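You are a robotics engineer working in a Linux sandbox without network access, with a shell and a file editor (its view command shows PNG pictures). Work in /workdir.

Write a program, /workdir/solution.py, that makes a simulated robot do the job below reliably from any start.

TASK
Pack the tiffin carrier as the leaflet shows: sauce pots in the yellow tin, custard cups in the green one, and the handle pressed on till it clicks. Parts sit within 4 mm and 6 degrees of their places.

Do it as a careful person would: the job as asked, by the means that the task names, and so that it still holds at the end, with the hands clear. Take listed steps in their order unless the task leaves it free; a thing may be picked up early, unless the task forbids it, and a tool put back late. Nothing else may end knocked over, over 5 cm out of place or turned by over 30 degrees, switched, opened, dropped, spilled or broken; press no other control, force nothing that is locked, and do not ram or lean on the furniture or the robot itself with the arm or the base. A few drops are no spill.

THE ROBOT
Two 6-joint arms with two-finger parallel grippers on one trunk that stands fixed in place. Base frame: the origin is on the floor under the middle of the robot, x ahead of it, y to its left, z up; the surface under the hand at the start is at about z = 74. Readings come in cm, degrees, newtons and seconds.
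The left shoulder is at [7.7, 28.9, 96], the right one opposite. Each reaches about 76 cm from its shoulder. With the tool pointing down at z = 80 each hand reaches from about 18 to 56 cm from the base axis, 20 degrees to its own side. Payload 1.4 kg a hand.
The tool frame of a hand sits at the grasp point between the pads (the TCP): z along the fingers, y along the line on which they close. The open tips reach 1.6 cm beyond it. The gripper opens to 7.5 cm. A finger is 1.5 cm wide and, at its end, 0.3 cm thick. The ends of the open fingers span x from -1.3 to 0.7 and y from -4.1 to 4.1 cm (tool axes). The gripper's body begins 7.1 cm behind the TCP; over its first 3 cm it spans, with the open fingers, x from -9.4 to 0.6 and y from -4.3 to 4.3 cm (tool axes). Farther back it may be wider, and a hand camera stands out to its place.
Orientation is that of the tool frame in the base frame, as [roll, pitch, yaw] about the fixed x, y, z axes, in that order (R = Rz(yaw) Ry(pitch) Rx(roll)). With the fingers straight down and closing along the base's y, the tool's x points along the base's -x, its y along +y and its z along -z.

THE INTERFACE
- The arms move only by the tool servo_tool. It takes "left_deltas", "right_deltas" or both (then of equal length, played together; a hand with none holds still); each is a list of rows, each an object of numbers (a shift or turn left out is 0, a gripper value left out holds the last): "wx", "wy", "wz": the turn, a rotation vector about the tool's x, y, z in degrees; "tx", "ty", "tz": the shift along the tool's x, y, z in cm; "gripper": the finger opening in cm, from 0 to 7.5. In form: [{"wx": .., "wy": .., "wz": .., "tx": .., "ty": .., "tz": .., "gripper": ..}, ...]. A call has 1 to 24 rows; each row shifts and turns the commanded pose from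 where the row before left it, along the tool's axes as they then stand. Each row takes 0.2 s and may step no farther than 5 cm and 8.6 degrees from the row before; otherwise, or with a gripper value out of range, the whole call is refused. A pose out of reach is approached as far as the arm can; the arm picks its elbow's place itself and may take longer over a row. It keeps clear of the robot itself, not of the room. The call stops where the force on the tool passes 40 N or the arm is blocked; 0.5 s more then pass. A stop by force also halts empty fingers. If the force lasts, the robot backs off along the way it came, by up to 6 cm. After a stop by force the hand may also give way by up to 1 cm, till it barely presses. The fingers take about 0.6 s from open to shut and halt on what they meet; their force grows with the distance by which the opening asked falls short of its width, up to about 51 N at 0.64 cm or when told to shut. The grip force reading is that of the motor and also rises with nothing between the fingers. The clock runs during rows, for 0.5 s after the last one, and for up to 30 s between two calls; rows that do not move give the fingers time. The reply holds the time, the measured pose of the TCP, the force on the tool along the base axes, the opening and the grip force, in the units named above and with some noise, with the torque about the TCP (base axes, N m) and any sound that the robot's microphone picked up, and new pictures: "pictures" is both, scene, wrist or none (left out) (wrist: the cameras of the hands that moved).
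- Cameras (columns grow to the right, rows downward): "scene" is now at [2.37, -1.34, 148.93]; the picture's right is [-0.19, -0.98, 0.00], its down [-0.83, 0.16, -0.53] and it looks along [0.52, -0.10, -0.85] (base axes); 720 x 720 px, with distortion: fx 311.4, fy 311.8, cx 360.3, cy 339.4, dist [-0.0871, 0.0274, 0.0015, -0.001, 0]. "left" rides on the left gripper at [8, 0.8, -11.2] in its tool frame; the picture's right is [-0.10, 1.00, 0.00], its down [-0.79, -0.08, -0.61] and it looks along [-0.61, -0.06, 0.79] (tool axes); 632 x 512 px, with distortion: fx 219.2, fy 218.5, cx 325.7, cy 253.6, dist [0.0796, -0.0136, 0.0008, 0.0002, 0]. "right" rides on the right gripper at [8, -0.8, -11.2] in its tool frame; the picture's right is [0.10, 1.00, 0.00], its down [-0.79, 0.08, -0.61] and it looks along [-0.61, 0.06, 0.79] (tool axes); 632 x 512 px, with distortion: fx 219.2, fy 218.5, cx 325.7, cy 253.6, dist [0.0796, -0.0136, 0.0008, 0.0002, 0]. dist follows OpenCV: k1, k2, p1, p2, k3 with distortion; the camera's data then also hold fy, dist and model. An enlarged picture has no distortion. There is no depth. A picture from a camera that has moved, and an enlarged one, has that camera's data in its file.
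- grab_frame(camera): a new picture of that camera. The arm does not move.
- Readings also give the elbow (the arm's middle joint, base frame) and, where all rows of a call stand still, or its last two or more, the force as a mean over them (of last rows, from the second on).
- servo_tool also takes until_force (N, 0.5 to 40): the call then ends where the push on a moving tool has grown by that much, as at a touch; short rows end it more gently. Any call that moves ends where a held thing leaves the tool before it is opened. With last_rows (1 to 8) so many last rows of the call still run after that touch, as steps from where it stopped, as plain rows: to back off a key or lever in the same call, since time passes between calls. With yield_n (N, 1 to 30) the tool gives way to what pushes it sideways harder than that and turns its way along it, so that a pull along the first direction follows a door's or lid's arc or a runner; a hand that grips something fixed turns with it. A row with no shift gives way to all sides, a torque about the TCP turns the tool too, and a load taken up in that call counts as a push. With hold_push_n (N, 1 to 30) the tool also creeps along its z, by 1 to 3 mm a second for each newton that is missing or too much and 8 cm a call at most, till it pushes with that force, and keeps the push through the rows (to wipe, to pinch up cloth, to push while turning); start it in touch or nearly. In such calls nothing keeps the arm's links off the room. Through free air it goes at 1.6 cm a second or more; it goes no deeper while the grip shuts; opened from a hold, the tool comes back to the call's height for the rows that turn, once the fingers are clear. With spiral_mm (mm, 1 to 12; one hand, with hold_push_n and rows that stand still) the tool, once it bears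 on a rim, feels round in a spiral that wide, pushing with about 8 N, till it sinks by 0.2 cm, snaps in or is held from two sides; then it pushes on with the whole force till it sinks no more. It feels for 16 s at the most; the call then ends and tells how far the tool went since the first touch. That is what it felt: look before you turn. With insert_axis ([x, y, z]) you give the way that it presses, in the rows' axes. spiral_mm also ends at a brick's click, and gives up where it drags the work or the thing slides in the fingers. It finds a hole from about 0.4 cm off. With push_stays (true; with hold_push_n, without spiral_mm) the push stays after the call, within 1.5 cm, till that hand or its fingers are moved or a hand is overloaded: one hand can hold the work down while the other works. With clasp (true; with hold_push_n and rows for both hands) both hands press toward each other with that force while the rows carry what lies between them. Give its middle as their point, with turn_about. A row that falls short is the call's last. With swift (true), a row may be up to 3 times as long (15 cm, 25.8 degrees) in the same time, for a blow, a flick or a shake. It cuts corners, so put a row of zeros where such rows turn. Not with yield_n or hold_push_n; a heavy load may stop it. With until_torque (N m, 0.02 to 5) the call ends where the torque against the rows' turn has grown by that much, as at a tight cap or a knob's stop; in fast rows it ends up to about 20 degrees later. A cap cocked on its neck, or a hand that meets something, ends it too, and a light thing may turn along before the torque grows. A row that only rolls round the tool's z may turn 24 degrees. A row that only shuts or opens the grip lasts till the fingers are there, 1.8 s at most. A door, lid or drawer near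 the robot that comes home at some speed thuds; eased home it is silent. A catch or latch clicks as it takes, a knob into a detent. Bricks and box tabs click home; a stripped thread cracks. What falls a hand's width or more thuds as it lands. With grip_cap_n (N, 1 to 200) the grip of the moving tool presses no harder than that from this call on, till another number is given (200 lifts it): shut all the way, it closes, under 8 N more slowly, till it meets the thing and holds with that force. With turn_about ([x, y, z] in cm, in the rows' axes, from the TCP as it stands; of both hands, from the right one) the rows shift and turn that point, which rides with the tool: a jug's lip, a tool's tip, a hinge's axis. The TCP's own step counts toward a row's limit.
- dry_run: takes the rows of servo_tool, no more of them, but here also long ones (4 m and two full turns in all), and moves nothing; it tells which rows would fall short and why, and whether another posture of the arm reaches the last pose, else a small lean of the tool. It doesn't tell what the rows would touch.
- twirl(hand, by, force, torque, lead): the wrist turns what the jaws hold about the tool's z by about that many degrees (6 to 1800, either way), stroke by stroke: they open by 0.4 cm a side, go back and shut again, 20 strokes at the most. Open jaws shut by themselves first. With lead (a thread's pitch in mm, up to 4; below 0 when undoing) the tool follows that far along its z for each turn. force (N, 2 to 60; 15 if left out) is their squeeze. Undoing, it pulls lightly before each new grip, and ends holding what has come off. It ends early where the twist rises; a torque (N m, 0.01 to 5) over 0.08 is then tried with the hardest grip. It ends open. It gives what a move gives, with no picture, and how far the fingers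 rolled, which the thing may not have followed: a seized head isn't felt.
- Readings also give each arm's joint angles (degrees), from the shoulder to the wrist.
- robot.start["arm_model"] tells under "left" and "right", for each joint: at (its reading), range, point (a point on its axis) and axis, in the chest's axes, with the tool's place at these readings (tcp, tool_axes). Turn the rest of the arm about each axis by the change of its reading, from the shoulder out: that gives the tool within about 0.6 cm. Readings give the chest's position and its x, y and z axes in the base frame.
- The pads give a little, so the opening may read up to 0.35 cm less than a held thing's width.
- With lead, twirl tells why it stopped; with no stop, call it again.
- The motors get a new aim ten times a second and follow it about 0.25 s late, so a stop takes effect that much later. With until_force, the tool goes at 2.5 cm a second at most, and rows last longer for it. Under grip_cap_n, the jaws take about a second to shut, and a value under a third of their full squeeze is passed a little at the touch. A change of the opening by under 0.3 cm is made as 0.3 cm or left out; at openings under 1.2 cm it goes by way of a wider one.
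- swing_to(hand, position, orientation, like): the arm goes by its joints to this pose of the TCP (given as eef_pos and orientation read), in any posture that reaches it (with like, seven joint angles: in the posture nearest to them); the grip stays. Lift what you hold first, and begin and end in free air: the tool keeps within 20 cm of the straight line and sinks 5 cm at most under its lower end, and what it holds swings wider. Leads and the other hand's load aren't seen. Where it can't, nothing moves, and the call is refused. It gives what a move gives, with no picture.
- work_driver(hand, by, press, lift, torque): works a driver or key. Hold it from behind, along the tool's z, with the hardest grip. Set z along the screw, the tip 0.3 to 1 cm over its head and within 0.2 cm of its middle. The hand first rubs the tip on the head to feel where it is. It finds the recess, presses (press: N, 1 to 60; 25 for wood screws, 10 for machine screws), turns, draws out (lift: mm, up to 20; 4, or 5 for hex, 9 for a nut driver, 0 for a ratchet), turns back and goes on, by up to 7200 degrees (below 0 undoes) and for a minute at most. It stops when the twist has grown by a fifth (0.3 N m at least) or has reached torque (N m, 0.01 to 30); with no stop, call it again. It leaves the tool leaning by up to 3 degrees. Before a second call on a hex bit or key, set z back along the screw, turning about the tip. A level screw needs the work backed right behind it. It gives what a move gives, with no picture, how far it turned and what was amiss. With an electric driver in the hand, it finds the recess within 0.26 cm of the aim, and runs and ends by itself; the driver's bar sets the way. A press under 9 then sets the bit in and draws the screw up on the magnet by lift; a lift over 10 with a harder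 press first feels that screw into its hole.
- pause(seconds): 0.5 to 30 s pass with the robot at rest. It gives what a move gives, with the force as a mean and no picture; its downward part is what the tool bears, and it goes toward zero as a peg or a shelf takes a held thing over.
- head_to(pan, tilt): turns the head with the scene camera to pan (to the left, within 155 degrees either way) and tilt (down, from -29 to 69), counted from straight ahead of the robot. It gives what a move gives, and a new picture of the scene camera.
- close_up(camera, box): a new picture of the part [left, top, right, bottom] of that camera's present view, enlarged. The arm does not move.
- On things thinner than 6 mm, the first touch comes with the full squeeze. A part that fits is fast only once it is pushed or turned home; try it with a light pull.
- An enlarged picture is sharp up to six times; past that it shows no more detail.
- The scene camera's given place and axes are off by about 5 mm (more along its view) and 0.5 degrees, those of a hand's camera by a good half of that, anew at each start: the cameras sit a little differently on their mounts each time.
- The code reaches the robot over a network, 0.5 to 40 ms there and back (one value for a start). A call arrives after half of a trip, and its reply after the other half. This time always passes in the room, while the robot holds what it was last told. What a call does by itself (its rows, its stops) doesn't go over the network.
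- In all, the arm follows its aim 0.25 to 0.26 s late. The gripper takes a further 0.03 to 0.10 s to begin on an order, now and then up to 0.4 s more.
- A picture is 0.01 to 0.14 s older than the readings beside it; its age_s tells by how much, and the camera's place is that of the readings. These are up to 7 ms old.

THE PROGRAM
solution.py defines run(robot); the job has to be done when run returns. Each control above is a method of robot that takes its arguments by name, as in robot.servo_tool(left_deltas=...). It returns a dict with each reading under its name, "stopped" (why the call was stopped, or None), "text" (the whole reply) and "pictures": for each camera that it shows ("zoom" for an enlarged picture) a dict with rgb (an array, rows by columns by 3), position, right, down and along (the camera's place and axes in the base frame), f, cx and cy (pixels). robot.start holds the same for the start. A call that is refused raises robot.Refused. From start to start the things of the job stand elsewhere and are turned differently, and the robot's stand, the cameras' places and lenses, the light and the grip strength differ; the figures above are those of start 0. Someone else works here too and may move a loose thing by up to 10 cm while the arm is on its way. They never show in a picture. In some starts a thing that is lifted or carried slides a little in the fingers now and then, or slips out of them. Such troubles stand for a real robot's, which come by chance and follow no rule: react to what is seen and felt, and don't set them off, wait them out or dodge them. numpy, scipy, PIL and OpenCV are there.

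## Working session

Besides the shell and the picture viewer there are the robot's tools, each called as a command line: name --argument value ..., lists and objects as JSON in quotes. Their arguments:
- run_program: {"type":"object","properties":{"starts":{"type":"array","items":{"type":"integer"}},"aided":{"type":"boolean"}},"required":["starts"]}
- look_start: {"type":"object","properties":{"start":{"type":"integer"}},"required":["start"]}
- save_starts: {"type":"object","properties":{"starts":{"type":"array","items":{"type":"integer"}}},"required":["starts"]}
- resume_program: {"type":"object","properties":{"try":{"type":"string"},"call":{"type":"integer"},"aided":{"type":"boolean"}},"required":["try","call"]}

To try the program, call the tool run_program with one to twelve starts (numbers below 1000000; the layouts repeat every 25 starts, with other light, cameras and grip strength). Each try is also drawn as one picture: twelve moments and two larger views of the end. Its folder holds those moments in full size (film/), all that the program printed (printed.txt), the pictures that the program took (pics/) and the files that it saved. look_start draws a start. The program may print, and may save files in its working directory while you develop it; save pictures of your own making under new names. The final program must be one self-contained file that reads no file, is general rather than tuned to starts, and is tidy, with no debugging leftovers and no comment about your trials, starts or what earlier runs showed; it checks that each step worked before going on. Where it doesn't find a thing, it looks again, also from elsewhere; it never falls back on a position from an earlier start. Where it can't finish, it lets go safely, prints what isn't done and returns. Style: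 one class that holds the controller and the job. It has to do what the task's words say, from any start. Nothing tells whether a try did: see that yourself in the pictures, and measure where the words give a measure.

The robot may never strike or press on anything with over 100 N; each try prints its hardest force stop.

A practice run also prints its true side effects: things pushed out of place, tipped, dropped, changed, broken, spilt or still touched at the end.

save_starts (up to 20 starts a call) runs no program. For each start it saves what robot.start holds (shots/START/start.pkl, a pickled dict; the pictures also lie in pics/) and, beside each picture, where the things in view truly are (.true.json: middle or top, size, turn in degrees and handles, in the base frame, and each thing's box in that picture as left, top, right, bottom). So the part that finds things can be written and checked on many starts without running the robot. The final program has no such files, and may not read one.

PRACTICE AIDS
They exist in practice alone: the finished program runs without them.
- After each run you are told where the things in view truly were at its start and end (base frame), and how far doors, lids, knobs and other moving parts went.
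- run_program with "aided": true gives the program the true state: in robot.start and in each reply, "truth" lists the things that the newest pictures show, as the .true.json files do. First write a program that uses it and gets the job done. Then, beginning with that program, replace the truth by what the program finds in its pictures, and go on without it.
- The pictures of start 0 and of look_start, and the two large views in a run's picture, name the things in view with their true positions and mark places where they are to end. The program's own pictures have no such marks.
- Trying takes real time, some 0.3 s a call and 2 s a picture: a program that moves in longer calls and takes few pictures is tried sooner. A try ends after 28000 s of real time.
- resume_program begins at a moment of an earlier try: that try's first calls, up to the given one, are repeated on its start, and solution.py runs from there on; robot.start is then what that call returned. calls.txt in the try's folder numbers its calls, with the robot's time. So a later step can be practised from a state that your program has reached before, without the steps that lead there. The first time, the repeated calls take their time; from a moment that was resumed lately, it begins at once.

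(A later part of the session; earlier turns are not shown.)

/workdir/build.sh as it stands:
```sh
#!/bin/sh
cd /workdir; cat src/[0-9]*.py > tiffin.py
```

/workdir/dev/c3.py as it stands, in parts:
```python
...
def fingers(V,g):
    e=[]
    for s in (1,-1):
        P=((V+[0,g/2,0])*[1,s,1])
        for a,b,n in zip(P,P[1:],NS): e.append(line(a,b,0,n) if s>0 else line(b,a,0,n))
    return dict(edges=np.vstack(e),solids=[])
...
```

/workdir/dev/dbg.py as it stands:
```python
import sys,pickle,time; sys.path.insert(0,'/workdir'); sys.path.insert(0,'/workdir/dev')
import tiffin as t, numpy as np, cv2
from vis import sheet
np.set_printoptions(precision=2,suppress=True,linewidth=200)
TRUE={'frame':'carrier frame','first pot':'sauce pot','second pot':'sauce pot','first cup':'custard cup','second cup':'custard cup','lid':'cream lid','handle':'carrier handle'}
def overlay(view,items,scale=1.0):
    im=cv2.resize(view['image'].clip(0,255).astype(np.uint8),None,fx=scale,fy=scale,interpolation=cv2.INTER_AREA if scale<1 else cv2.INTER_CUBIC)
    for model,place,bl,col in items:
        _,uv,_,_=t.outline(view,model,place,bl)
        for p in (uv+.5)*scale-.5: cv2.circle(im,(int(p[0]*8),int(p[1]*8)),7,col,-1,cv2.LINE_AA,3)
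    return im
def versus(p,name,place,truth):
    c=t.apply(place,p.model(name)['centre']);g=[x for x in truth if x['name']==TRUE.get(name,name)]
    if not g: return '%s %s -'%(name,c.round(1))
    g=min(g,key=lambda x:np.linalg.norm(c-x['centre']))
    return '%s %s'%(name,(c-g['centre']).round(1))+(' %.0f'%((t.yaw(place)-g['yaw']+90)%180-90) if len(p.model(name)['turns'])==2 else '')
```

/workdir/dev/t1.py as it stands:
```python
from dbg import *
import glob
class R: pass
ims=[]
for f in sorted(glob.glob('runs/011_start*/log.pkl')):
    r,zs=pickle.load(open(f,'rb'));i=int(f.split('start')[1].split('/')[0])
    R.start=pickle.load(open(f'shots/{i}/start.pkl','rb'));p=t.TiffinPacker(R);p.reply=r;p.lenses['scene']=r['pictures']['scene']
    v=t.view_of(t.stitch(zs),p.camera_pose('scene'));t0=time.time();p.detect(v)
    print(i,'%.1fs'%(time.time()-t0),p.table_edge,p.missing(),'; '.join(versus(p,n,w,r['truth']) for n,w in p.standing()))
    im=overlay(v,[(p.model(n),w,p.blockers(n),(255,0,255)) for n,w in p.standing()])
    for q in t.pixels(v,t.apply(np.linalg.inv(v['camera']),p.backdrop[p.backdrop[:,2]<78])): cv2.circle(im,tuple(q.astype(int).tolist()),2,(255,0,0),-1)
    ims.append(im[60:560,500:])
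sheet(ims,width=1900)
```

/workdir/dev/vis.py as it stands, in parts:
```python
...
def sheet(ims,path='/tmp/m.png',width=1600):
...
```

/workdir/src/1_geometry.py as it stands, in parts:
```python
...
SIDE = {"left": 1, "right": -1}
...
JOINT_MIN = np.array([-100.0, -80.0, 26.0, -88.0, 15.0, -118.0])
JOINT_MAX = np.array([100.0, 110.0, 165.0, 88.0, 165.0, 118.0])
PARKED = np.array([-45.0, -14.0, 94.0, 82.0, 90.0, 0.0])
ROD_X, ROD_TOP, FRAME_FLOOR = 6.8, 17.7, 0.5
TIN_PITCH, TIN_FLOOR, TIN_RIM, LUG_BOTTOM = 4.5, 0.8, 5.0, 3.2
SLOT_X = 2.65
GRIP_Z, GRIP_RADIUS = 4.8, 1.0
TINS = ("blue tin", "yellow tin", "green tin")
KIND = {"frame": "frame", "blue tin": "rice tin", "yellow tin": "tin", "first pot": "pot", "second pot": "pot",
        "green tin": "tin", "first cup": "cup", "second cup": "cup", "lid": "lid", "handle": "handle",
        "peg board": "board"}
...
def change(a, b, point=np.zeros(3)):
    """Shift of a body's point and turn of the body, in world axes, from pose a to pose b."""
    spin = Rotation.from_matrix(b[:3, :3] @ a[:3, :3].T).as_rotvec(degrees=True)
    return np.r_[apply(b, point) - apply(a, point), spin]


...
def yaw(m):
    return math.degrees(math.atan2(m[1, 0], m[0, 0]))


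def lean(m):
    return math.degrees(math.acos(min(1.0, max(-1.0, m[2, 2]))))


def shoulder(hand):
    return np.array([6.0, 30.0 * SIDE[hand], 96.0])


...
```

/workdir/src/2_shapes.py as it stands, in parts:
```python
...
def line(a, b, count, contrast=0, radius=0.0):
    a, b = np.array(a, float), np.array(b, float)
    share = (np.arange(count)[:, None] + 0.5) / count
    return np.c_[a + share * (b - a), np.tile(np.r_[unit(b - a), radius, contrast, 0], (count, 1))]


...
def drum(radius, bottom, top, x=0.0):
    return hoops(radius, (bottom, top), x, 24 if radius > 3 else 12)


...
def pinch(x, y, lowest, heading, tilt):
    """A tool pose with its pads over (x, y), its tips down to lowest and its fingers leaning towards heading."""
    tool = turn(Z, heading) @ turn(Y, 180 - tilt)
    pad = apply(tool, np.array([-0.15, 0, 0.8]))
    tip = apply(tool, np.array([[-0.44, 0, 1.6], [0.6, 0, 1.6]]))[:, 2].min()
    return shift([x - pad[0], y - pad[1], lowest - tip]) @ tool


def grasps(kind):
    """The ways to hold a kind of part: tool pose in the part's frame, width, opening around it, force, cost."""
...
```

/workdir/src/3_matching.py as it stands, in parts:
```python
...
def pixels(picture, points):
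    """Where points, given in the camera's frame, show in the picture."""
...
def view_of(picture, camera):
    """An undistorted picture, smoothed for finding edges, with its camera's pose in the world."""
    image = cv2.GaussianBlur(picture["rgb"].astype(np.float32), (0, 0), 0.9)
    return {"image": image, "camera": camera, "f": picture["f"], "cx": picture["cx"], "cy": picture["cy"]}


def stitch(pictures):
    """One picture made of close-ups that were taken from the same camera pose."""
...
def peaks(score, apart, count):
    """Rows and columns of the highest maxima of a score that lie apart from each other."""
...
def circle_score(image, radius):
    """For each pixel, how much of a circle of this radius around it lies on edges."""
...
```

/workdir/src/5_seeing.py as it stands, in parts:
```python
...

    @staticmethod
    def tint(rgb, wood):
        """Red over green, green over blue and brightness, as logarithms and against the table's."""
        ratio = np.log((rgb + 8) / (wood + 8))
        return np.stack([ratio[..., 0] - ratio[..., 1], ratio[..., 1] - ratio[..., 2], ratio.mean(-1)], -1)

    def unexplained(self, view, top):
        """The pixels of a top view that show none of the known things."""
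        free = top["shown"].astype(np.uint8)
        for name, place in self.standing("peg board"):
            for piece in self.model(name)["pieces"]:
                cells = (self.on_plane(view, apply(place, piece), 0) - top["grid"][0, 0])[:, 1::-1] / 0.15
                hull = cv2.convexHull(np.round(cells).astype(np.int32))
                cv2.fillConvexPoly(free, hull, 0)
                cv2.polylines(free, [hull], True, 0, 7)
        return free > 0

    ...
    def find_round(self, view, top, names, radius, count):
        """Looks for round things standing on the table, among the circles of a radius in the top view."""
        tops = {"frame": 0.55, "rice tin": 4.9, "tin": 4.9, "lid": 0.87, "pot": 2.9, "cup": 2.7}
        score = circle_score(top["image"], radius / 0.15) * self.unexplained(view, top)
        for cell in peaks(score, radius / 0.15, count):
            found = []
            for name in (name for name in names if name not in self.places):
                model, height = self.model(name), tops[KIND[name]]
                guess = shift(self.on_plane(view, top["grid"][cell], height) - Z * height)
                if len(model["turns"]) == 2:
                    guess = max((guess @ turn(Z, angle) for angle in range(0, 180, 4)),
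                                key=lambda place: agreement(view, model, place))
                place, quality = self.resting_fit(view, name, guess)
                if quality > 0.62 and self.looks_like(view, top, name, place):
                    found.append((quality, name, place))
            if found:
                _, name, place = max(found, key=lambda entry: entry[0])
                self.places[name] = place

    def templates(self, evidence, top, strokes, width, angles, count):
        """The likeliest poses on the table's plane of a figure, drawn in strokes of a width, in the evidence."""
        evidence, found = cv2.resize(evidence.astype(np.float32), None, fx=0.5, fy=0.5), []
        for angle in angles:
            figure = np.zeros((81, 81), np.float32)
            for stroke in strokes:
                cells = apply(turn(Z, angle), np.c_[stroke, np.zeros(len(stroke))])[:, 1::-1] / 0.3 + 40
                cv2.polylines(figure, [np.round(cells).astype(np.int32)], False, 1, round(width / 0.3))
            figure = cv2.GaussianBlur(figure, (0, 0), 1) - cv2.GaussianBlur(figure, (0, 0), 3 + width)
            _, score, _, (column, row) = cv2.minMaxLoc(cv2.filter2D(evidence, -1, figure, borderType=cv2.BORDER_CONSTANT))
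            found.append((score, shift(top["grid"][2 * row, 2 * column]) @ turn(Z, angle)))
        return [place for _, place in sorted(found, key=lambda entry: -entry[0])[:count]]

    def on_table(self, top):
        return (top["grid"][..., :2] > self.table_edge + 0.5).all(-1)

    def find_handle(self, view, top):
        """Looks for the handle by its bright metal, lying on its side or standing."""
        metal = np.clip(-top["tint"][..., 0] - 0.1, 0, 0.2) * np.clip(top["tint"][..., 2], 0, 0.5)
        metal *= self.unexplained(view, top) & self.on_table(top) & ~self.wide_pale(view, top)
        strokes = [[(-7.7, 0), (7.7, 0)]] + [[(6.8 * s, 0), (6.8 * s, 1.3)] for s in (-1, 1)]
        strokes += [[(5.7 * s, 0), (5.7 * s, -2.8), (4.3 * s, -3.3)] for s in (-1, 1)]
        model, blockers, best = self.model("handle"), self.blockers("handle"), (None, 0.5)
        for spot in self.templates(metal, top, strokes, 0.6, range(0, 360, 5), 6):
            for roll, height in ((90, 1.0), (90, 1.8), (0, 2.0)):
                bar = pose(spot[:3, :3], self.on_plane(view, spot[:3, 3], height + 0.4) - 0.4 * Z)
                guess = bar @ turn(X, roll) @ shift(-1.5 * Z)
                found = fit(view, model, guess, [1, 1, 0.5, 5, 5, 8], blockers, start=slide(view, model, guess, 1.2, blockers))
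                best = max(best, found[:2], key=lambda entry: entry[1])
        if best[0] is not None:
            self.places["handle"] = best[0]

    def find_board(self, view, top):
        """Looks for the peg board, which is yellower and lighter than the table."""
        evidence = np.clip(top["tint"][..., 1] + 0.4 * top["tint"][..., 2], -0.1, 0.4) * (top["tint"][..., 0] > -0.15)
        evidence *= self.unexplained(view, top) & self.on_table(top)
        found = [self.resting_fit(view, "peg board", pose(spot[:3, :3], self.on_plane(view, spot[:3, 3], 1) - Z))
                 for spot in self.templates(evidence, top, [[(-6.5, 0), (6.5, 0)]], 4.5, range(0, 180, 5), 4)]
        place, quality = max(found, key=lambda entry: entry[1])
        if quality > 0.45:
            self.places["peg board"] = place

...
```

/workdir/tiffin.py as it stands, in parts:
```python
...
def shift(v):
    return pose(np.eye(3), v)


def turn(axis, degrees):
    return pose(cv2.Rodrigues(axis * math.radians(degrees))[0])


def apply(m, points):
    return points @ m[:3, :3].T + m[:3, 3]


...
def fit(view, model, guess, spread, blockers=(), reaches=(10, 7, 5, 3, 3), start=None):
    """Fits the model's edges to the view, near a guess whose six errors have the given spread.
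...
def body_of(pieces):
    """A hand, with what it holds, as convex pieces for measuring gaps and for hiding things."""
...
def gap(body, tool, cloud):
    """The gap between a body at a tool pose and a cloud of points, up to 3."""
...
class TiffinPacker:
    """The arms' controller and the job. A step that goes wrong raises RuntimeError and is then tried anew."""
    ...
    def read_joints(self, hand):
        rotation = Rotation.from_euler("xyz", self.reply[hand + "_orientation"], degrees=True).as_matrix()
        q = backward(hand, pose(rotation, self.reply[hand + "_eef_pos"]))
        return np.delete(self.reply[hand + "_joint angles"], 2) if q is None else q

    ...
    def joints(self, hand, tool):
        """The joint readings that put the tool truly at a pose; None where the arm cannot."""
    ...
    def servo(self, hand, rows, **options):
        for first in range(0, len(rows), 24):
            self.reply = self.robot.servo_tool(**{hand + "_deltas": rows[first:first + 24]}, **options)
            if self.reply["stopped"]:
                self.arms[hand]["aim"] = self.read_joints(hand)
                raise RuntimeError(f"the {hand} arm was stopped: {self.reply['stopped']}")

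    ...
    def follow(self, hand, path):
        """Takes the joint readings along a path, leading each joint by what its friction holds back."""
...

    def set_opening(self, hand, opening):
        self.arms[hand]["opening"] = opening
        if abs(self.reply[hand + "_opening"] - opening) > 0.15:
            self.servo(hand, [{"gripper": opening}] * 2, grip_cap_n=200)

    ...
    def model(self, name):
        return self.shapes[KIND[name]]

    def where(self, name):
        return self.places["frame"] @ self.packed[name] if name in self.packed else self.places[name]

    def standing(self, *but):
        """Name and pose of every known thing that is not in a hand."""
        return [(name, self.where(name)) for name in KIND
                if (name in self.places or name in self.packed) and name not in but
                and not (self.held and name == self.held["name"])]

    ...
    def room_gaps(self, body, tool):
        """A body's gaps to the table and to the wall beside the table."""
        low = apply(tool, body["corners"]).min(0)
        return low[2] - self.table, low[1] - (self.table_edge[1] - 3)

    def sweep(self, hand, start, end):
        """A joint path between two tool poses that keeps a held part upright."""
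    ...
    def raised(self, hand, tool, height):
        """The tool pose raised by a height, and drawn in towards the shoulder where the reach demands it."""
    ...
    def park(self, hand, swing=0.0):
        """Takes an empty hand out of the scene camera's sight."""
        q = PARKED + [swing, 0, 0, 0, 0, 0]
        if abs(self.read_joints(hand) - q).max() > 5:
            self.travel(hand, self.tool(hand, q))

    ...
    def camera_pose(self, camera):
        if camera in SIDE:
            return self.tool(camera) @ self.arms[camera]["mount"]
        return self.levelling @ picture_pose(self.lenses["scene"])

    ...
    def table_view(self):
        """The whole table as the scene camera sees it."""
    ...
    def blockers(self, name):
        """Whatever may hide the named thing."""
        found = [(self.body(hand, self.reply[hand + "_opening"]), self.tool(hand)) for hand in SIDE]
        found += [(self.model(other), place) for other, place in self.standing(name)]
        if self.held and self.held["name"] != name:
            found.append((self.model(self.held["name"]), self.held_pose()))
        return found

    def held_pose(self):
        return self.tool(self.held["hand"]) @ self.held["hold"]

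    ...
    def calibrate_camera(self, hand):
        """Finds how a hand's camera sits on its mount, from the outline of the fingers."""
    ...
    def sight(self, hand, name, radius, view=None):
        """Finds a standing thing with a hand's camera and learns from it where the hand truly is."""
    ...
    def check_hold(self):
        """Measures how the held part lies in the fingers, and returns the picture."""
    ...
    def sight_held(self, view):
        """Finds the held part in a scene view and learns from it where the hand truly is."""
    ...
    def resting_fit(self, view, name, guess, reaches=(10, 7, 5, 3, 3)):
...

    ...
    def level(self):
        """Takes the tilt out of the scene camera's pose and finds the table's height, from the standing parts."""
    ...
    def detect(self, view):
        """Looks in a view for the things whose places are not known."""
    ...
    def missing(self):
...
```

```bash
cd /workdir; cat > dev/t2.py <<'E'
from dbg import *
import glob
class R: pass
ims=[]
of=t.fit
for f in sorted(glob.glob('runs/011_start*/log.pkl')):
    r,zs=pickle.load(open(f,'rb'));i=int(f.split('start')[1].split('/')[0])
    R.start=pickle.load(open(f'shots/{i}/start.pkl','rb'));p=t.TiffinPacker(R);p.reply=r;p.lenses['scene']=r['pictures']['scene']
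    v=t.view_of(t.stitch(zs),p.camera_pose('scene'));log=[]
    def spy(view,model,guess,*a,**k):
        o=of(view,model,guess,*a,**k);log.append((model,guess,o));return o
    t.fit=spy;p.detect(v)
    print(i,'H',[round(float(o[1]),2) for m,g,o in log if m is p.model('handle')],'B',[round(float(o[1]),2) for m,g,o in log if m is p.model('peg board')],'P',sorted([round(float(o[1]),2) for m,g,o in log if m is p.model('first pot')])[-4:])
    H=[(g,o) for m,g,o in log if m is p.model('handle')];b=max(H,key=lambda e:e[1][1])
    c=[x for x in r['truth'] if 'handle' in x['name']][0]['centre'];u=t.pixels(v,t.apply(np.linalg.inv(v['camera']),np.array(c)))*2.5
    im=overlay(v,[(p.model('handle'),H[0][0],(),(0,255,0)),(p.model('handle'),b[1][0],(),(255,0,255))],2.5)
    ims.append(im[int(u[1])-190:int(u[1])+190,int(u[0])-260:int(u[0])+260])
sheet(ims,width=1600)
E
python3 dev/t2.py
```

```text
1 H [0.15, 0.17, 0.16, 0.09, 0.1, 0.13, 0.17, 0.1, 0.17, 0.14, 0.14, 0.17, 0.13, 0.11, 0.11, 0.13, 0.15, 0.17] B [0.81, 0.8, 0.82, 0.49] P [0.56, 0.84, 0.84, 0.88]
10 H [0.89, 0.89, 0.46, 0.9, 0.67, 0.36, 0.89, 0.67, 0.51, 0.3, 0.3, 0.36, 0.13, 0.12, 0.15, 0.16, 0.16, 0.13] B [0.58, 0.5, 0.29, 0.51] P [0.7, 0.7, 0.77, 0.77]
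2 H [0.0, 0.0, 0.0, 0.07, 0.07, 0.0, 0.0, 0.0, 0.0, 0.0, 0.0, 0.0, 0.86, 0.84, 0.44, 0.07, 0.07, 0.0] B [0.93, 0.93, 0.93, 0.93] P [0.6, 0.76, 0.76, 0.82]
3 H [0.85, 0.84, 0.51, 0.84, 0.8, 0.43, 0.16, 0.18, 0.37, 0.15, 0.17, 0.36, 0.2, 0.21, 0.25, 0.13, 0.13, 0.25] B [0.98, 0.98, 0.98, 0.98] P [0.54, 0.73, 0.73, 0.88]
4 H [0.12, 0.14, 0.13, 0.14, 0.14, 0.14, 0.14, 0.14, 0.13, 0.15, 0.13, 0.18, 0.02, 0.02, 0.04, 0.15, 0.16, 0.18] B [0.85, 0.85, 0.85, 0.56] P [0.58, 0.89, 0.9, 0.9]
7 H [0.14, 0.12, 0.12, 0.25, 0.24, 0.35, 0.21, 0.21, 0.27, 0.13, 0.16, 0.13, 0.83, 0.82, 0.47, 0.15, 0.15, 0.13] B [1.0, 1.0, 1.0, 1.0] P [0.56, 0.86, 0.86, 0.9]
```

View /tmp/m.png

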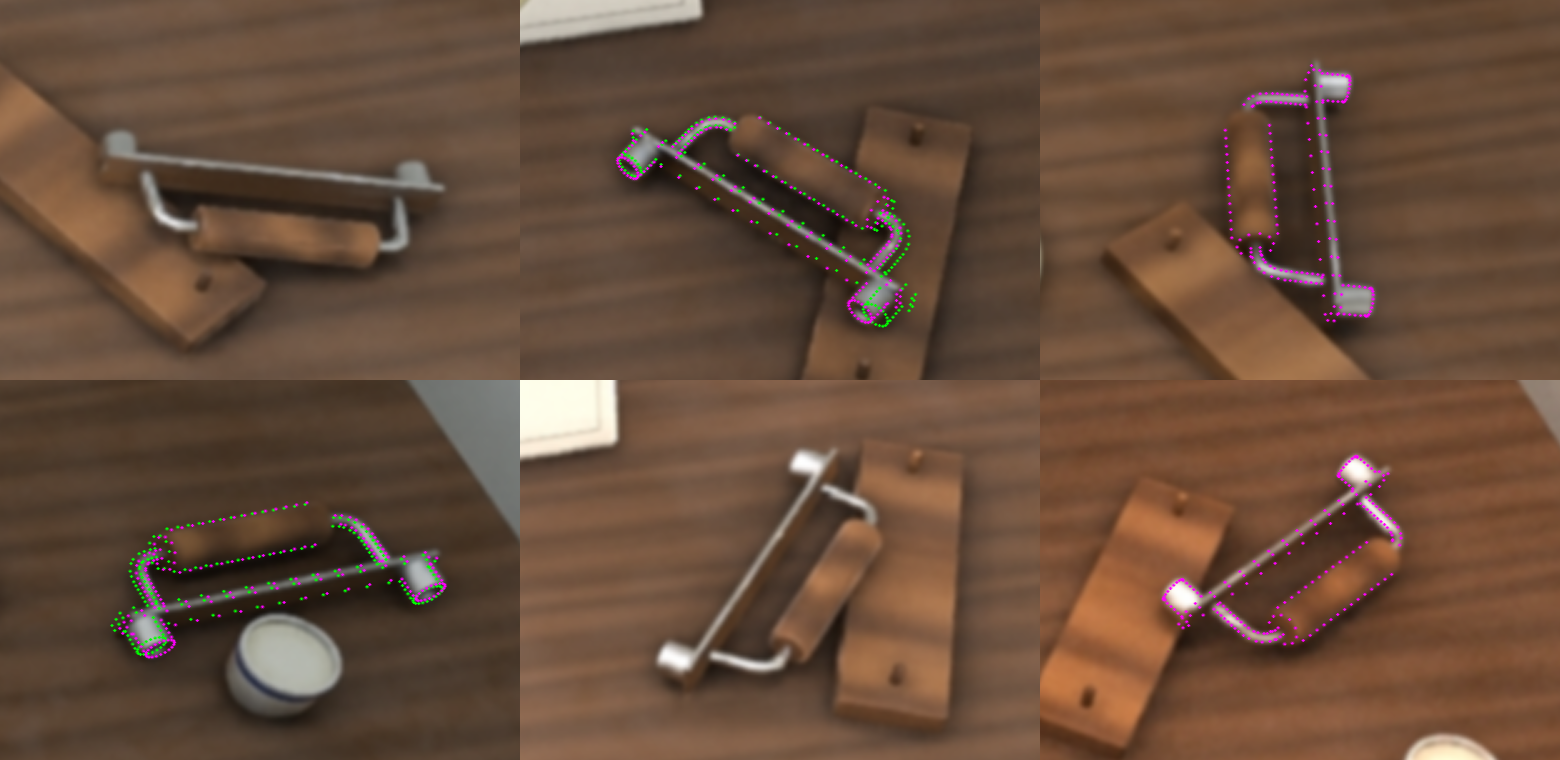

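```bash
cd /workdir; python3 - <<'E'
s=open('src/5_seeing.py').read()
a=s.index("    def templates(");b=s.index("    def on_table(")
s=s[:a]+'''    @staticmethod
    def templates(evidence, top, strokes, width, angles):
        """The likeliest poses on the table's plane of a figure, drawn in strokes of a width, in the evidence."""
        evidence, scores = cv2.resize(evidence.astype(np.float32), None, fx=0.5, fy=0.5), []
        for angle in angles:
            figure = np.zeros((81, 81), np.float32)
            for stroke in strokes:
                cells = apply(turn(Z, angle), np.c_[stroke, np.zeros(len(stroke))])[:, 1::-1] / 0.3 + 40
                cv2.polylines(figure, [np.round(cells).astype(np.int32)], False, 1, round(width / 0.3))
            figure = cv2.GaussianBlur(figure, (0, 0), 1) - cv2.GaussianBlur(figure, (0, 0), 3 + width)
            scores.append(cv2.filter2D(evidence, -1, figure, borderType=cv2.BORDER_CONSTANT))
        best = np.argmax(scores, axis=0)
        return [shift(top["grid"][2 * row, 2 * column]) @ turn(Z, angles[best[row, column]])
                for row, column in peaks(np.max(scores, axis=0), 20, 4)]

'''+s[b:]
a=s.index("        metal = np.clip(");b=s.index("        metal *= ")
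s=s[:a]+'''        pale, bright = (cv2.morphologyEx(channel, cv2.MORPH_TOPHAT, np.ones((15, 15), np.uint8))
                        for channel in (-top["tint"][..., 0], top["tint"][..., 2]))
        metal = np.clip(pale - 0.05, 0, 0.2) * np.clip(bright - 0.1, 0, 0.5) * (top["tint"][..., 0] < -0.1)
'''+s[b:]
s=s.replace('''range(0, 360, 5), 6):
            for roll, height in ((90, 1.0), (90, 1.8), (0, 2.0)):''','''range(0, 360, 5)):
            for flip, roll, height in ((0, 90, 1.0), (0, 90, 1.8), (180, 90, 1.4), (0, 0, 2.0)):''').replace("guess = bar @ turn(X, roll)","guess = bar @ turn(Z, flip) @ turn(X, roll)").replace("range(0, 180, 5), 4)]","range(0, 180, 5))]")
s=s.replace("if quality > 0.45:\n            self.places[\"peg board\"]","if quality > 0.62:\n            self.places[\"peg board\"]")
s=s.replace('''        score = circle_score(top["image"], radius / 0.15) * self.unexplained(view, top)''','''        free = cv2.dilate(self.unexplained(view, top).astype(np.uint8), np.ones((15, 15), np.uint8))
        score = circle_score(top["image"], radius / 0.15) * free''')
open('src/5_seeing.py','w').write(s)
E
./build.sh; python3 dev/t1.py | cut -c1-60,250-; python3 dev/t2.py
```

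```text
1 1.7s [ 18.25 -67.7 ] [] frame [-0.7 -0.4  0.1] -0; blue ti0.4  0.1]; lid [-0.9 -0.3  0. ]; handle [-0.3 -0.8 -0.7] -1; peg board [ 51.2 -38.5  75.1] -
10 1.8s [ 19.3 -62.9] ['peg board'] frame [ 0.2 -0.1  0. ] --0.1  0.7  0. ]; lid [-0.3  0.4 -0. ]; handle [ 0.3 -0.1 -0.9] 0
2 1.8s [ 21.1 -69.2] [] frame [ 0.8 -0.1  0. ] 0; blue tin [d [0.4 0.1 0. ]; handle [ 0.7 -0.  -0.3] 0; peg board [0.6 0.2 0. ] 90
3 1.8s [ 22.9 -74.9] [] frame [ 0.  -0.1  0.1] -0; blue tin 0.1]; lid [ 0.  -0.1  0. ]; handle [ 0.1 -0.1  0. ] 1; peg board [ 57.1 -46.1  75.2] -
4 1.7s [ 18.85 -75.5 ] [] frame [-0.1 -0.2  0.1] -1; blue ti0.   0.1]; lid [-0.2 -0.3  0. ]; handle [ 0.1 -0.5 -0.5] -0; peg board [ 60.5 -43.4  75.1] -
7 1.8s [ 25.  -65.3] [] frame [ 0.1 -0.2  0.1] 0; blue tin [ 0.1]; lid [ 0.2 -0.3  0. ]; handle [ 0.6 -0.6 -0.3] -0; peg board [ 62.9 -39.2  75.2] -
1 H [0.89, 0.89, 0.35, 0.32, 0.27, 0.27, 0.14, 0.14, 0.27, 0.26, 0.26, 0.22, 0.25, 0.25, 0.23, 0.21] B [0.83, 0.27, 0.2, 0.46] P [0.56, 0.84, 0.84, 0.88]
10 H [0.89, 0.89, 0.38, 0.46, 0.28, 0.32, 0.18, 0.28, 0.27, 0.23, 0.18, 0.25, 0.2, 0.2, 0.18, 0.21] B [0.58, 0.39, 0.43, 0.45] P [0.7, 0.77, 0.77, 0.81]
2 H [0.86, 0.84, 0.28, 0.44, 0.29, 0.33, 0.17, 0.34, 0.29, 0.27, 0.28, 0.24, 0.18, 0.18, 0.19, 0.16] B [0.93, 0.53, 0.54, 0.42] P [0.6, 0.76, 0.76, 0.82]
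3 H [0.85, 0.84, 0.34, 0.51, 0.27, 0.26, 0.2, 0.19, 0.33, 0.33, 0.2, 0.18, 0.29, 0.31, 0.29, 0.34] B [0.98, 0.48, 0.6, 0.42] P [0.54, 0.73, 0.73, 0.88]
4 H [0.8, 0.8, 0.45, 0.53, 0.31, 0.33, 0.2, 0.25, 0.31, 0.34, 0.21, 0.33, 0.24, 0.23, 0.27, 0.27] B [0.92, 0.26, 0.15, 0.36] P [0.58, 0.89, 0.9, 0.9]
7 H [0.83, 0.82, 0.33, 0.46, 0.42, 0.43, 0.24, 0.25, 0.25, 0.27, 0.27, 0.21, 0.26, 0.23, 0.33, 0.26] B [1.0, 0.55, 0.51, 0.48] P [0.56, 0.86, 0.86, 0.9]
```

```bash
cd /workdir; cat > src/6_planning.py <<'E'
    # ------------------------------------------------------------ choosing grasps and places

    def slots(self, name):
        """The poses, against the frame, where a part belongs."""
        if name == "handle":
            return [shift(Z * HANDLE_RESTS)]
        if KIND[name] in HOLDER:
            slots = [self.packed[HOLDER[KIND[name]]] @ shift([s * SLOT_X, 0, TIN_FLOOR]) for s in (-1, 1)]
            return [slot for slot in slots if all(norm((slot - other)[:3, 3]) > 1.5 for other in self.packed.values())]
        return [shift(Z * (FRAME_FLOOR + TIN_PITCH * (*TINS, "lid").index(name)))]

    def rise(self, name, place):
        """How far a part has to go straight up from a place before it is free."""
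        frame = self.places["frame"]
        if name == "frame" or norm((place - frame)[:2, 3]) > 5:
            return 1.5 if name == "frame" else 3.0
        top = self.where(HOLDER[KIND[name]])[2, 3] + TIN_RIM if KIND[name] in HOLDER else frame[2, 3] + ROD_TOP
        return max(1.5, top + 1.2 - place[2, 3])

    def depth(self, name, place, tool, back):
        """How far a tool has to draw back along a direction before its fingertips are clear of a part."""
        return (apply(place, self.model(name)["cloud"]) @ back).max() - apply(tool, 1.6 * Z) @ back

    def strain(self, hand, tool):
        """A cost that grows as a pose takes the arm near its limits."""
        q = self.joints(hand, tool)
        if q is None:
            return math.inf
        slack = np.minimum(q - JOINT_MIN, JOINT_MAX - q)
        if slack.min() < 2.5:
            return math.inf
        return 2 * (np.maximum(1 - slack / [10, 10, 35, 12, 25, 16], 0) ** 2).sum()

    def access(self, hand, name, place, grasp, cloud):
        """The cost of taking or leaving a part at a place with a grasp, and the direction in which to draw back."""
        tool, body, rise = place @ grasp["tool"], self.body(hand, grasp["opening"]), self.rise(name, place)
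        strain = max(self.strain(hand, shift(Z * z) @ tool) for z in (-0.5, rise))
        if strain == math.inf:
            return math.inf, Z
        floor, wall = self.room_gaps(body, tool)
        if floor < 0.15 or wall < 1:
            return math.inf, Z
        own = apply(place, self.model(name)["cloud"])
        lifted = min(gap(body, shift(Z * z) @ tool, cloud) for z in np.linspace(0, rise, 2 + int(rise / 2.5)))
        best = math.inf, Z
        for back in (Z, -tool[:3, 2]):
            way = [shift(back * d) @ tool for d in np.linspace(0, max(self.depth(name, place, tool, back), 0) + 2.5, 4)]
            tight = min(lifted, *(gap(body, step, cloud) for step in way[1:]))
            if tight > 0.3 and min(gap(body, step, own) for step in way[:-1]) > 0.12:
                cost = max(strain, self.strain(hand, way[-1])) + 2 * max(1.8 - tight, 0) ** 2 + 4 * max(0.5 - floor, 0)
                best = min(best, (cost, back), key=lambda entry: entry[0])
        return best

    def options(self, hand, name, places, grasp_list):
        """For each grasp that works at one of the places, by its index: cost, the part's pose and the way back."""
        found, cloud = {}, self.cloud(name)
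        for index, grasp in grasp_list.items():
            for place, angle in itertools.product(places, self.model(name)["turns"]):
                turned = place @ turn(Z, angle)
                cost, back = self.access(hand, name, turned, grasp, cloud)
                if cost + grasp["cost"] / 2 < found.get(index, (math.inf,))[0]:
                    found[index] = cost + grasp["cost"] / 2, turned, back
        return found

    def free_spots(self, name, preference):
        """Points of the table where a part has room, with their costs, the cheapest first."""
        others = self.cloud(name)
        others = others[others[:, 2] < self.table + 8, :2]
        radius = norm(self.model(name)["cloud"][:, :2], axis=1).max()
        spots = []
        for x, y in itertools.product(np.arange(self.table_edge[0] + radius + 1, 56, 2), np.arange(-46, 30, 2.0)):
            room = norm(others - [x, y], axis=1).min() - radius
            if room > 0.5:
                spots.append((preference(np.array([x, y, self.table])) + max(5 - room, 0) ** 2 / 6, x, y))
        return [(cost, np.array([x, y, self.table])) for cost, x, y in sorted(spots)]

    def plan(self, name, goals):
        """The cheapest way to bring a part to one of the goals: hand, grasp, how it is taken, and where it is left.

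        Where no one grasp serves both ends well, the part is first left on a free spot of the table.
        """
        grasp_list = dict(enumerate(grasps(KIND[name])))
        taking = {hand: self.options(hand, name, [self.where(name)], grasp_list) for hand in SIDE}
        leaving = {hand: self.options(hand, name, goals, grasp_list) for hand in SIDE}

        def cheapest(first, second):
            return min(((first[hand][index][0] + second[hand][index][0], hand, index) for hand in SIDE
                        for index in first[hand] if index in second[hand]), default=(math.inf, None, None))

        least, hand, index = cheapest(taking, leaving)
        best = hand, index, goals
        if least > REGRASP_COST + 2 and all(any(found.values()) for found in (taking, leaving)):
            spots = self.free_spots(name, lambda spot: sum(max(norm((spot - shoulder(hand))[:2]) - 42, 0) ** 2 / 80
                                                           for hand in SIDE if taking[hand] or hand == "right"))
            angles = range(0, 180, 30) if len(self.model(name)["turns"]) == 2 else [0]
            for (spot_cost, spot), angle in itertools.product(spots[:40:4], angles):
                place = shift(spot) @ turn(Z, angle)
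                if spot_cost + REGRASP_COST + 1.5 > least:
                    break
                there = {hand: self.options(hand, name, [place], {index: grasp_list[index] for index in grasp_list
                                                                  if index in taking[hand] or index in leaving[hand]})
                         for hand in SIDE}
                cost, hand, index = cheapest(taking, there)
                cost += cheapest(there, leaving)[0] + spot_cost + REGRASP_COST
                if cost < least:
                    least, best = cost, (hand, index, [place])
        if least == math.inf:
            raise RuntimeError(f"no grasp brings the {name} to its place")
        hand, index, goals = best
        return hand, grasp_list[index], taking[hand][index][1:], goals

    def awkwardness(self, frame):
        """How badly a pose of the frame suits the right arm, which wants it at mid reach with the rods abreast."""
        x, y = (frame[:3, 3] - shoulder("right"))[:2]
        azimuth = math.degrees(math.atan2(y, x))
        askew = (yaw(frame) - azimuth) % 180 - 90
        return ((math.hypot(x, y) - 43) / 3.5) ** 2 + (askew / 16) ** 2 + ((azimuth - 28) / 30) ** 2

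    def frame_goals(self):
        """Better poses for the frame, the best first; none if it stands well enough."""
        here, others = self.places["frame"], self.cloud("frame")
        body = body_of([drum(5.5, 0, 6)] + [drum(1.1, 0, 6, s * ROD_X) for s in (-1, 1)])
        found = []
        for azimuth, reach, askew in itertools.product(range(-10, 60, 2), np.arange(39, 48, 1.0), (-12, -6, 0, 6, 12)):
            spot = shoulder("right") + apply(turn(Z, azimuth), reach * X)
            place = shift([*spot[:2], self.table]) @ turn(Z, azimuth + 90 + askew)
            room = gap(body, place, others)
            if room > 1.2 and spot[0] > self.table_edge[0] + 8:
                found.append((self.awkwardness(place) + (3 - room) ** 2 + norm((place - here)[:2, 3]) / 12, place))
        found.sort(key=lambda entry: entry[0])
        return [place for cost, place in found[:60:6] if cost + 1.0 < self.awkwardness(here)]

E
cat > src/7_job.py <<'E'
    # ------------------------------------------------------------ handling the parts

    def meet(self, hand):
        """Before a hand's first grasp, learns its errors from a look at a large part, from a safe height."""
        self.calibrate_camera(hand)
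        large = [entry for entry in self.standing() if entry[0] in (*TINS, "frame", "lid")]
        for name, place in sorted(large, key=lambda entry: norm(entry[1][:3, 3] - shoulder(hand)) + 15 * (entry[0] not in TINS)):
            way = (place[:3, 3] - shoulder(hand))[:2]
            heading = math.degrees(math.atan2(way[1], way[0]))
            for tilt, height in itertools.product((5, 20, 35), (13, 18, 24)):
                tool = shift(place[:3, 3]) @ turn(Z, heading) @ pinch(-0.45 * height, 0, height, 0, tilt)
                if self.strain(hand, tool) < 1 and gap(self.body(hand, 4), tool, self.cloud()) >= 3:
                    self.travel(hand, tool, 3.0)
                    if self.sight(hand, name, 4.0):
                        return
                    break
        raise RuntimeError(f"the {hand} hand's camera finds none of the parts")

    def take(self, hand, name, grasp, place, back):
        """Grips a part, lifts it free and measures how it lies in the fingers."""
        tool = place @ grasp["tool"]
        clear = max(self.depth(name, place, tool, back), 0)
        self.set_opening(hand, grasp["opening"])
        self.travel(hand, shift(back * (clear + 2.5)) @ tool)
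        if not self.sight(hand, name, 1.5):
            del self.places[name]
            raise RuntimeError(f"the {name} is not where it was")
        self.settle(hand, shift(back * (clear + 0.5)) @ tool, 0.25)
        self.go_straight(hand, shift(back * 0.4) @ tool, 0.6)
        self.sight(hand, name, 0.8)
        self.settle(hand, tool, 0.15)
        self.held = {"hand": hand, "name": name, "grasp": grasp, "hold": inv(self.tool(hand)) @ place}
        self.packed.pop(name, None)
        self.servo(hand, [{"gripper": 0}, {}, {}], grip_cap_n=grasp["force"])
        self.arms[hand]["opening"] = self.reply[hand + "_opening"]
        self.go_straight(hand, shift(Z * self.rise(name, place)) @ self.tool(hand), 0.5)
        self.check_hold()

    def align(self, slot, tolerance):
        """Brings the held part to a pose against the frame, watched by the scene camera and the hand's."""
        hand, name = self.held["hand"], self.held["name"]
        below = [other for other in ("frame", *TINS, "lid") if other == "frame" or other in self.packed][-1]
        ends = np.array([[s * self.model(name)["size"], 0, 0] for s in (-0.8, 0.8)])
        for _ in range(6):
            scene = self.view("scene", np.vstack([apply(self.places["frame"], self.model("frame")["cloud"]),
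                                                  apply(self.held_pose(), self.model(name)["cloud"])]), 1.0)
            self.refit_carrier(scene)
            self.check_hold()
            self.sight(hand, below, 0.8)
            self.sight_held(scene)
            goal = self.places["frame"] @ slot
            miss = apply(goal, ends) - apply(self.held_pose(), ends)
            if norm(miss * [1, 1, 0.4], axis=1).max() < tolerance:
                return
            self.settle(hand, goal @ inv(self.held["hold"]), 0.6 * tolerance)

    def refit_carrier(self, view):
        place, quality = self.resting_fit(view, "frame", self.places["frame"], (7, 5, 3, 3))
        if quality > 0.5:
            self.places["frame"] = place

    def leave(self, goals):
        """Sets the held part down at one of the goals, lets go and draws back."""
        hand, name = self.held["hand"], self.held["name"]
        grasp = dict(self.held["grasp"], tool=inv(self.held["hold"]))
        found = self.options(hand, name, goals, {0: grasp})
        if not found:
            raise RuntimeError(f"the {name} lies too askew in the fingers to be put in its place")
        _, goal, back = found[0]
        rise = self.rise(name, goal)
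        self.travel(hand, shift(Z * rise) @ goal @ grasp["tool"], 1.2 if name == "frame" else 2.5)
        if name != "frame" and norm((goal - self.places["frame"])[:2, 3]) < 5:
            slot = inv(self.places["frame"]) @ goal
            self.align(shift(Z * rise) @ slot, 0.4)
            entry = {"rice tin": ROD_TOP - LUG_BOTTOM + 0.5, "tin": ROD_TOP - LUG_BOTTOM + 0.5,
                     "handle": ROD_TOP + 0.5}.get(KIND[name], slot[2, 3] + 1.0)
            self.align(shift(Z * (entry - slot[2, 3])) @ slot, 0.12)
            goal = self.places["frame"] @ slot
        else:
            self.check_hold()
            self.settle(hand, shift(Z * 1.0) @ goal @ inv(self.held["hold"]), 0.2)
        self.go_straight(hand, shift(-0.3 * Z) @ goal @ inv(self.held["hold"]), 0.4)
        self.places[name] = self.held_pose()
        self.held = None
        self.set_opening(hand, grasp["opening"])
        tool = self.tool(hand)
        self.go_straight(hand, shift(back * (max(self.depth(name, goal, tool, back), 0) + 2)) @ tool, 0.6)
        return goal

    def carry(self, name, goals):
        """Moves a part to one of the goals or, on its way there, to a free spot."""
        hand, grasp, (place, back), goals = self.plan(name, goals)
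        if self.arms[hand]["seen at"] is None:
            self.meet(hand)
        self.take(hand, name, grasp, place, back)
        self.places[name] = self.leave(goals)
        self.park(hand)

    # ------------------------------------------------------------ the job

    def survey(self):
        view = self.table_view()
        for name, place in self.standing(*self.packed):
            if name == "frame" and self.packed:
                self.refit_carrier(view)
                continue
            spread = [1, 1, 0.5, 5, 5, 8] if name == "handle" else [1, 1, 0.05, 0.1, 0.1, 10]
            self.places[name], quality, _ = fit(view, self.model(name), place, spread, self.blockers(name))
            if quality < 0.55:
                del self.places[name]
        self.detect(view)

    def verify(self, name):
        """Books a part as packed if the scene camera sees it in its place."""
        view = self.view("scene", apply(self.places["frame"], self.model("frame")["cloud"]), 2.0)
        self.refit_carrier(view)
        place, quality, _ = self.match(view, name, self.places[name], [0.5, 0.5, 0.3, 3, 3, 5], 1.0)
        self.places[name] = place
        self.packed[name] = inv(self.places["frame"]) @ place

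    def prepare(self):
        self.reply = self.robot.head_to(pan=-12, tilt=58)
        self.lenses["scene"] = self.reply["pictures"]["scene"]
        for hand in SIDE:
            top = self.raised(hand, self.tool(hand), max(0.0, self.table + 27 - self.tool(hand)[2, 3]))
            up = self.line(hand, self.tool(hand), top, 2.0)
            self.follow(hand, up + self.sweep(hand, top, self.tool(hand, PARKED)))
        self.survey()
        self.level()
        self.places = {}
        self.survey()

    def run(self):
        self.prepare()
        goals = self.frame_goals()
        if goals:
            self.carry("frame", goals[:1])
        for name in STEPS:
            while name not in self.packed:
                self.survey()
                self.carry(name, [self.places["frame"] @ slot for slot in self.slots(name)])
                if norm((self.places[name] - self.places["frame"])[:2, 3]) < 5:
                    self.verify(name)


def run(robot):
    TiffinPacker(robot).run()
E
python3 - <<'E'
s=open('/workdir/src/1_geometry.py').read()
s=s.replace('''GRIP_Z, GRIP_RADIUS = 4.8, 1.0
''','''GRIP_Z, GRIP_RADIUS, HANDLE_RESTS = 4.8, 1.0, 16.9
REGRASP_COST = 2.0
STEPS = ("blue tin", "yellow tin", "first pot", "second pot", "green tin", "first cup", "second cup", "lid", "handle")
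HOLDER = {"pot": "yellow tin", "cup": "green tin"}
''')
open('/workdir/src/1_geometry.py','w').write(s)
E
cat > dev/spy.py <<'E'
"""Debug wrapper: logs what the packer does, compares with the truth, keeps overlays."""
from dbg import *
import traceback, os
class Rob:
    def __init__(s,robot): s.robot=robot;s.start=robot.start;s.Refused=robot.Refused;s.truth=robot.start.get('truth',[]);s.n=0
    def __getattr__(s,k):
        f=getattr(s.robot,k)
        def g(**kw):
            r=f(**kw);s.n+=1
            if r.get('truth'): s.truth=r['truth']
            for l in r['text'].split('\n'):
                if any(w in l.lower() for w in('sound','click','thud','hear')): LOG('   TEXT',l[:200])
            return r
        return g
F=[None]
def LOG(*a):
    if F[0] is None: F[0]=open('log.txt','w')
    print(*a,file=F[0],flush=True)
class Spy(t.TiffinPacker):
    def __init__(s,robot):
        super().__init__(Rob(robot));s.k=0;s.keep=[]
    def L(s,*a): LOG('%3d %5.0fs'%(s.robot.n,s.reply['clock']),*a)
    def match(s,view,name,guess,spread,radius):
        o=super().match(view,name,guess,spread,radius);s.note(view,name,guess,o);return o
    def note(s,view,name,guess,o):
        s.k+=1;cam='scene' if view['camera'][2,3]>140 else 'hand'
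        s.L('  fit#%d %s %s q%.2f d'%(s.k,cam,name,o[1]),t.change(guess,o[0],s.model(name)['centre']).round(2),versus(s,name,o[0],s.robot.truth)[len(name):] if cam=='scene' else '')
        bl=s.blockers(name)
        cv2.imwrite('f%03d.jpg'%s.k,overlay(view,[(s.model(name),o[0],bl,(255,0,255))])[...,::-1])
        if os.environ.get('KEEP') or getattr(s,'KEEP',0): pickle.dump((dict(image=view['image'].astype(np.float16),**{k:view[k] for k in('camera','f','cx','cy')}),name,guess,o,[(None,p) for m,p in bl],s.robot.truth),open('f%03d.pkl'%s.k,'wb'))
    def refit_carrier(s,view):
        g=s.places['frame'];o=s.resting_fit(view,'frame',g,(7,5,3,3));s.note(view,'frame',g,o);return super().refit_carrier(view)
    def learn(s,hand,*a):
        super().learn(hand,*a);s.L('     err',hand[0],s.arms[hand]['error'].round(1))
    def settle(s,hand,end,tol,*a):
        n=s.robot.n;b=t.change(s.tool(hand),end);super().settle(hand,end,tol,*a);s.L('  settle',s.robot.n-n,'from',b.round(2),'to',t.change(s.tool(hand),end).round(2))
    def go_straight(s,hand,end,step=1.0):
        super().go_straight(hand,end,step)
        if step!=1.5: s.L('  straight rest',t.change(s.tool(hand),end).round(2),'open',s.reply[hand+'_opening'])
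    def travel(s,hand,end,*a):
        t0=time.time();super().travel(hand,end,*a);s.L('  travel',hand,end[:3,3].round(1),'rest',t.change(s.tool(hand),end).round(1),'q',s.read_joints(hand).round(0))
    def plan(s,name,goals):
        t0=time.time();o=super().plan(name,goals);tool=o[2][0]@o[1]['tool']
        s.L('PLAN',name,o[0],'grasp',o[1]['tool'][:3,3].round(1),'lean %.0f'%(180-t.lean(tool)),'direct' if o[3] is goals else 'relay',o[3][0][:3,3].round(1),'yaw %.0f'%t.yaw(o[3][0]),'%.1fs'%(time.time()-t0));return o
    def survey(s):
        super().survey();s.L('SURVEY missing',s.missing(),'table %.2f'%s.table,'; '.join(versus(s,n,w,s.robot.truth) for n,w in s.standing() if n in('frame','handle')))
    def verify(s,name):
        o=super().verify(name)
        if name in s.packed: s.L('PACKED',name,t.change(np.eye(4),s.packed[name]).round(2),[(x['centre'],x['yaw'],x.get('tilt')) for x in s.robot.truth if x['name'] in(TRUE.get(name,name),'carrier frame')])
        return o
def run(robot,cls=Spy):
    p=cls(robot)
    try: p.run()
    except Exception: LOG(traceback.format_exc());print(traceback.format_exc()[-300:])
E
cat > solution.py <<'E'
import sys
sys.path.insert(0,'/workdir/dev')
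from spy import run
E
./build.sh; python3 -c "import tiffin"
```

```text
(no output)
```

run_program --starts '[4]' --aided true

```text
start 4: the program ran to its end; ended at 29 s after 21 calls; force stops 0; side effects: none; picture: runs/012_start4/film.png
truly, at the start (base frame, cm): carrier frame middle [46.9, -10.3, 82.8], turned -89.0 degrees; blue tin middle [37.0, 9.6, 76.5], turned 168.0 degrees; yellow tin middle [31.2, -10.1, 76.5], turned 78.0 degrees; green tin middle [39.0, -29.0, 76.5], turned -90.0 degrees; sauce pot middle [54.9, 8.6, 75.4], turned -6.0 degrees; sauce pot middle [51.4, 20.6, 75.4], turned -91.0 degrees; custard cup middle [33.6, -42.6, 75.3], turned 132.0 degrees; custard cup middle [35.3, -50.8, 75.3], turned -77.0 degrees; cream lid middle [62.8, -10.5, 75.6], turned -23.0 degrees; carrier handle middle [61.2, -37.5, 75.7], turned -45.0 degrees; peg board middle [60.8, -43.3, 75.1], turned -114.0 degrees
truly, at the end (base frame, cm): carrier frame middle [46.9, -10.3, 82.8], turned -89.0 degrees; blue tin middle [37.0, 9.6, 76.5], turned 168.0 degrees; yellow tin middle [31.2, -10.1, 76.5], turned 78.0 degrees; green tin middle [39.0, -29.0, 76.5], turned -90.0 degrees; sauce pot middle [54.9, 8.6, 75.4], turned -6.0 degrees; sauce pot middle [51.4, 20.6, 75.4], turned -91.0 degrees; custard cup middle [35.3, -50.8, 75.3], turned -77.0 degrees; cream lid middle [62.8, -10.5, 75.6], turned -23.0 degrees; carrier handle middle [61.2, -37.5, 75.7], turned -45.0 degrees; leaflet middle [81.9, -11.5, 87.3], turned -89.0 degrees; peg board middle [60.8, -43.3, 75.1], turned -114.0 degrees
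~~~~^^^^^^^^^^^^^^^^^^^^
  File "/workdir/tiffin.py", line 1230, in carry
    self.meet(hand)
    ~~~~~~~~~^^^^^^
  File "/workdir/tiffin.py", line 1153, in meet
    raise RuntimeError(f"the {hand} hand's camera finds none of the parts")
RuntimeError: the right hand's camera finds none of the parts
```

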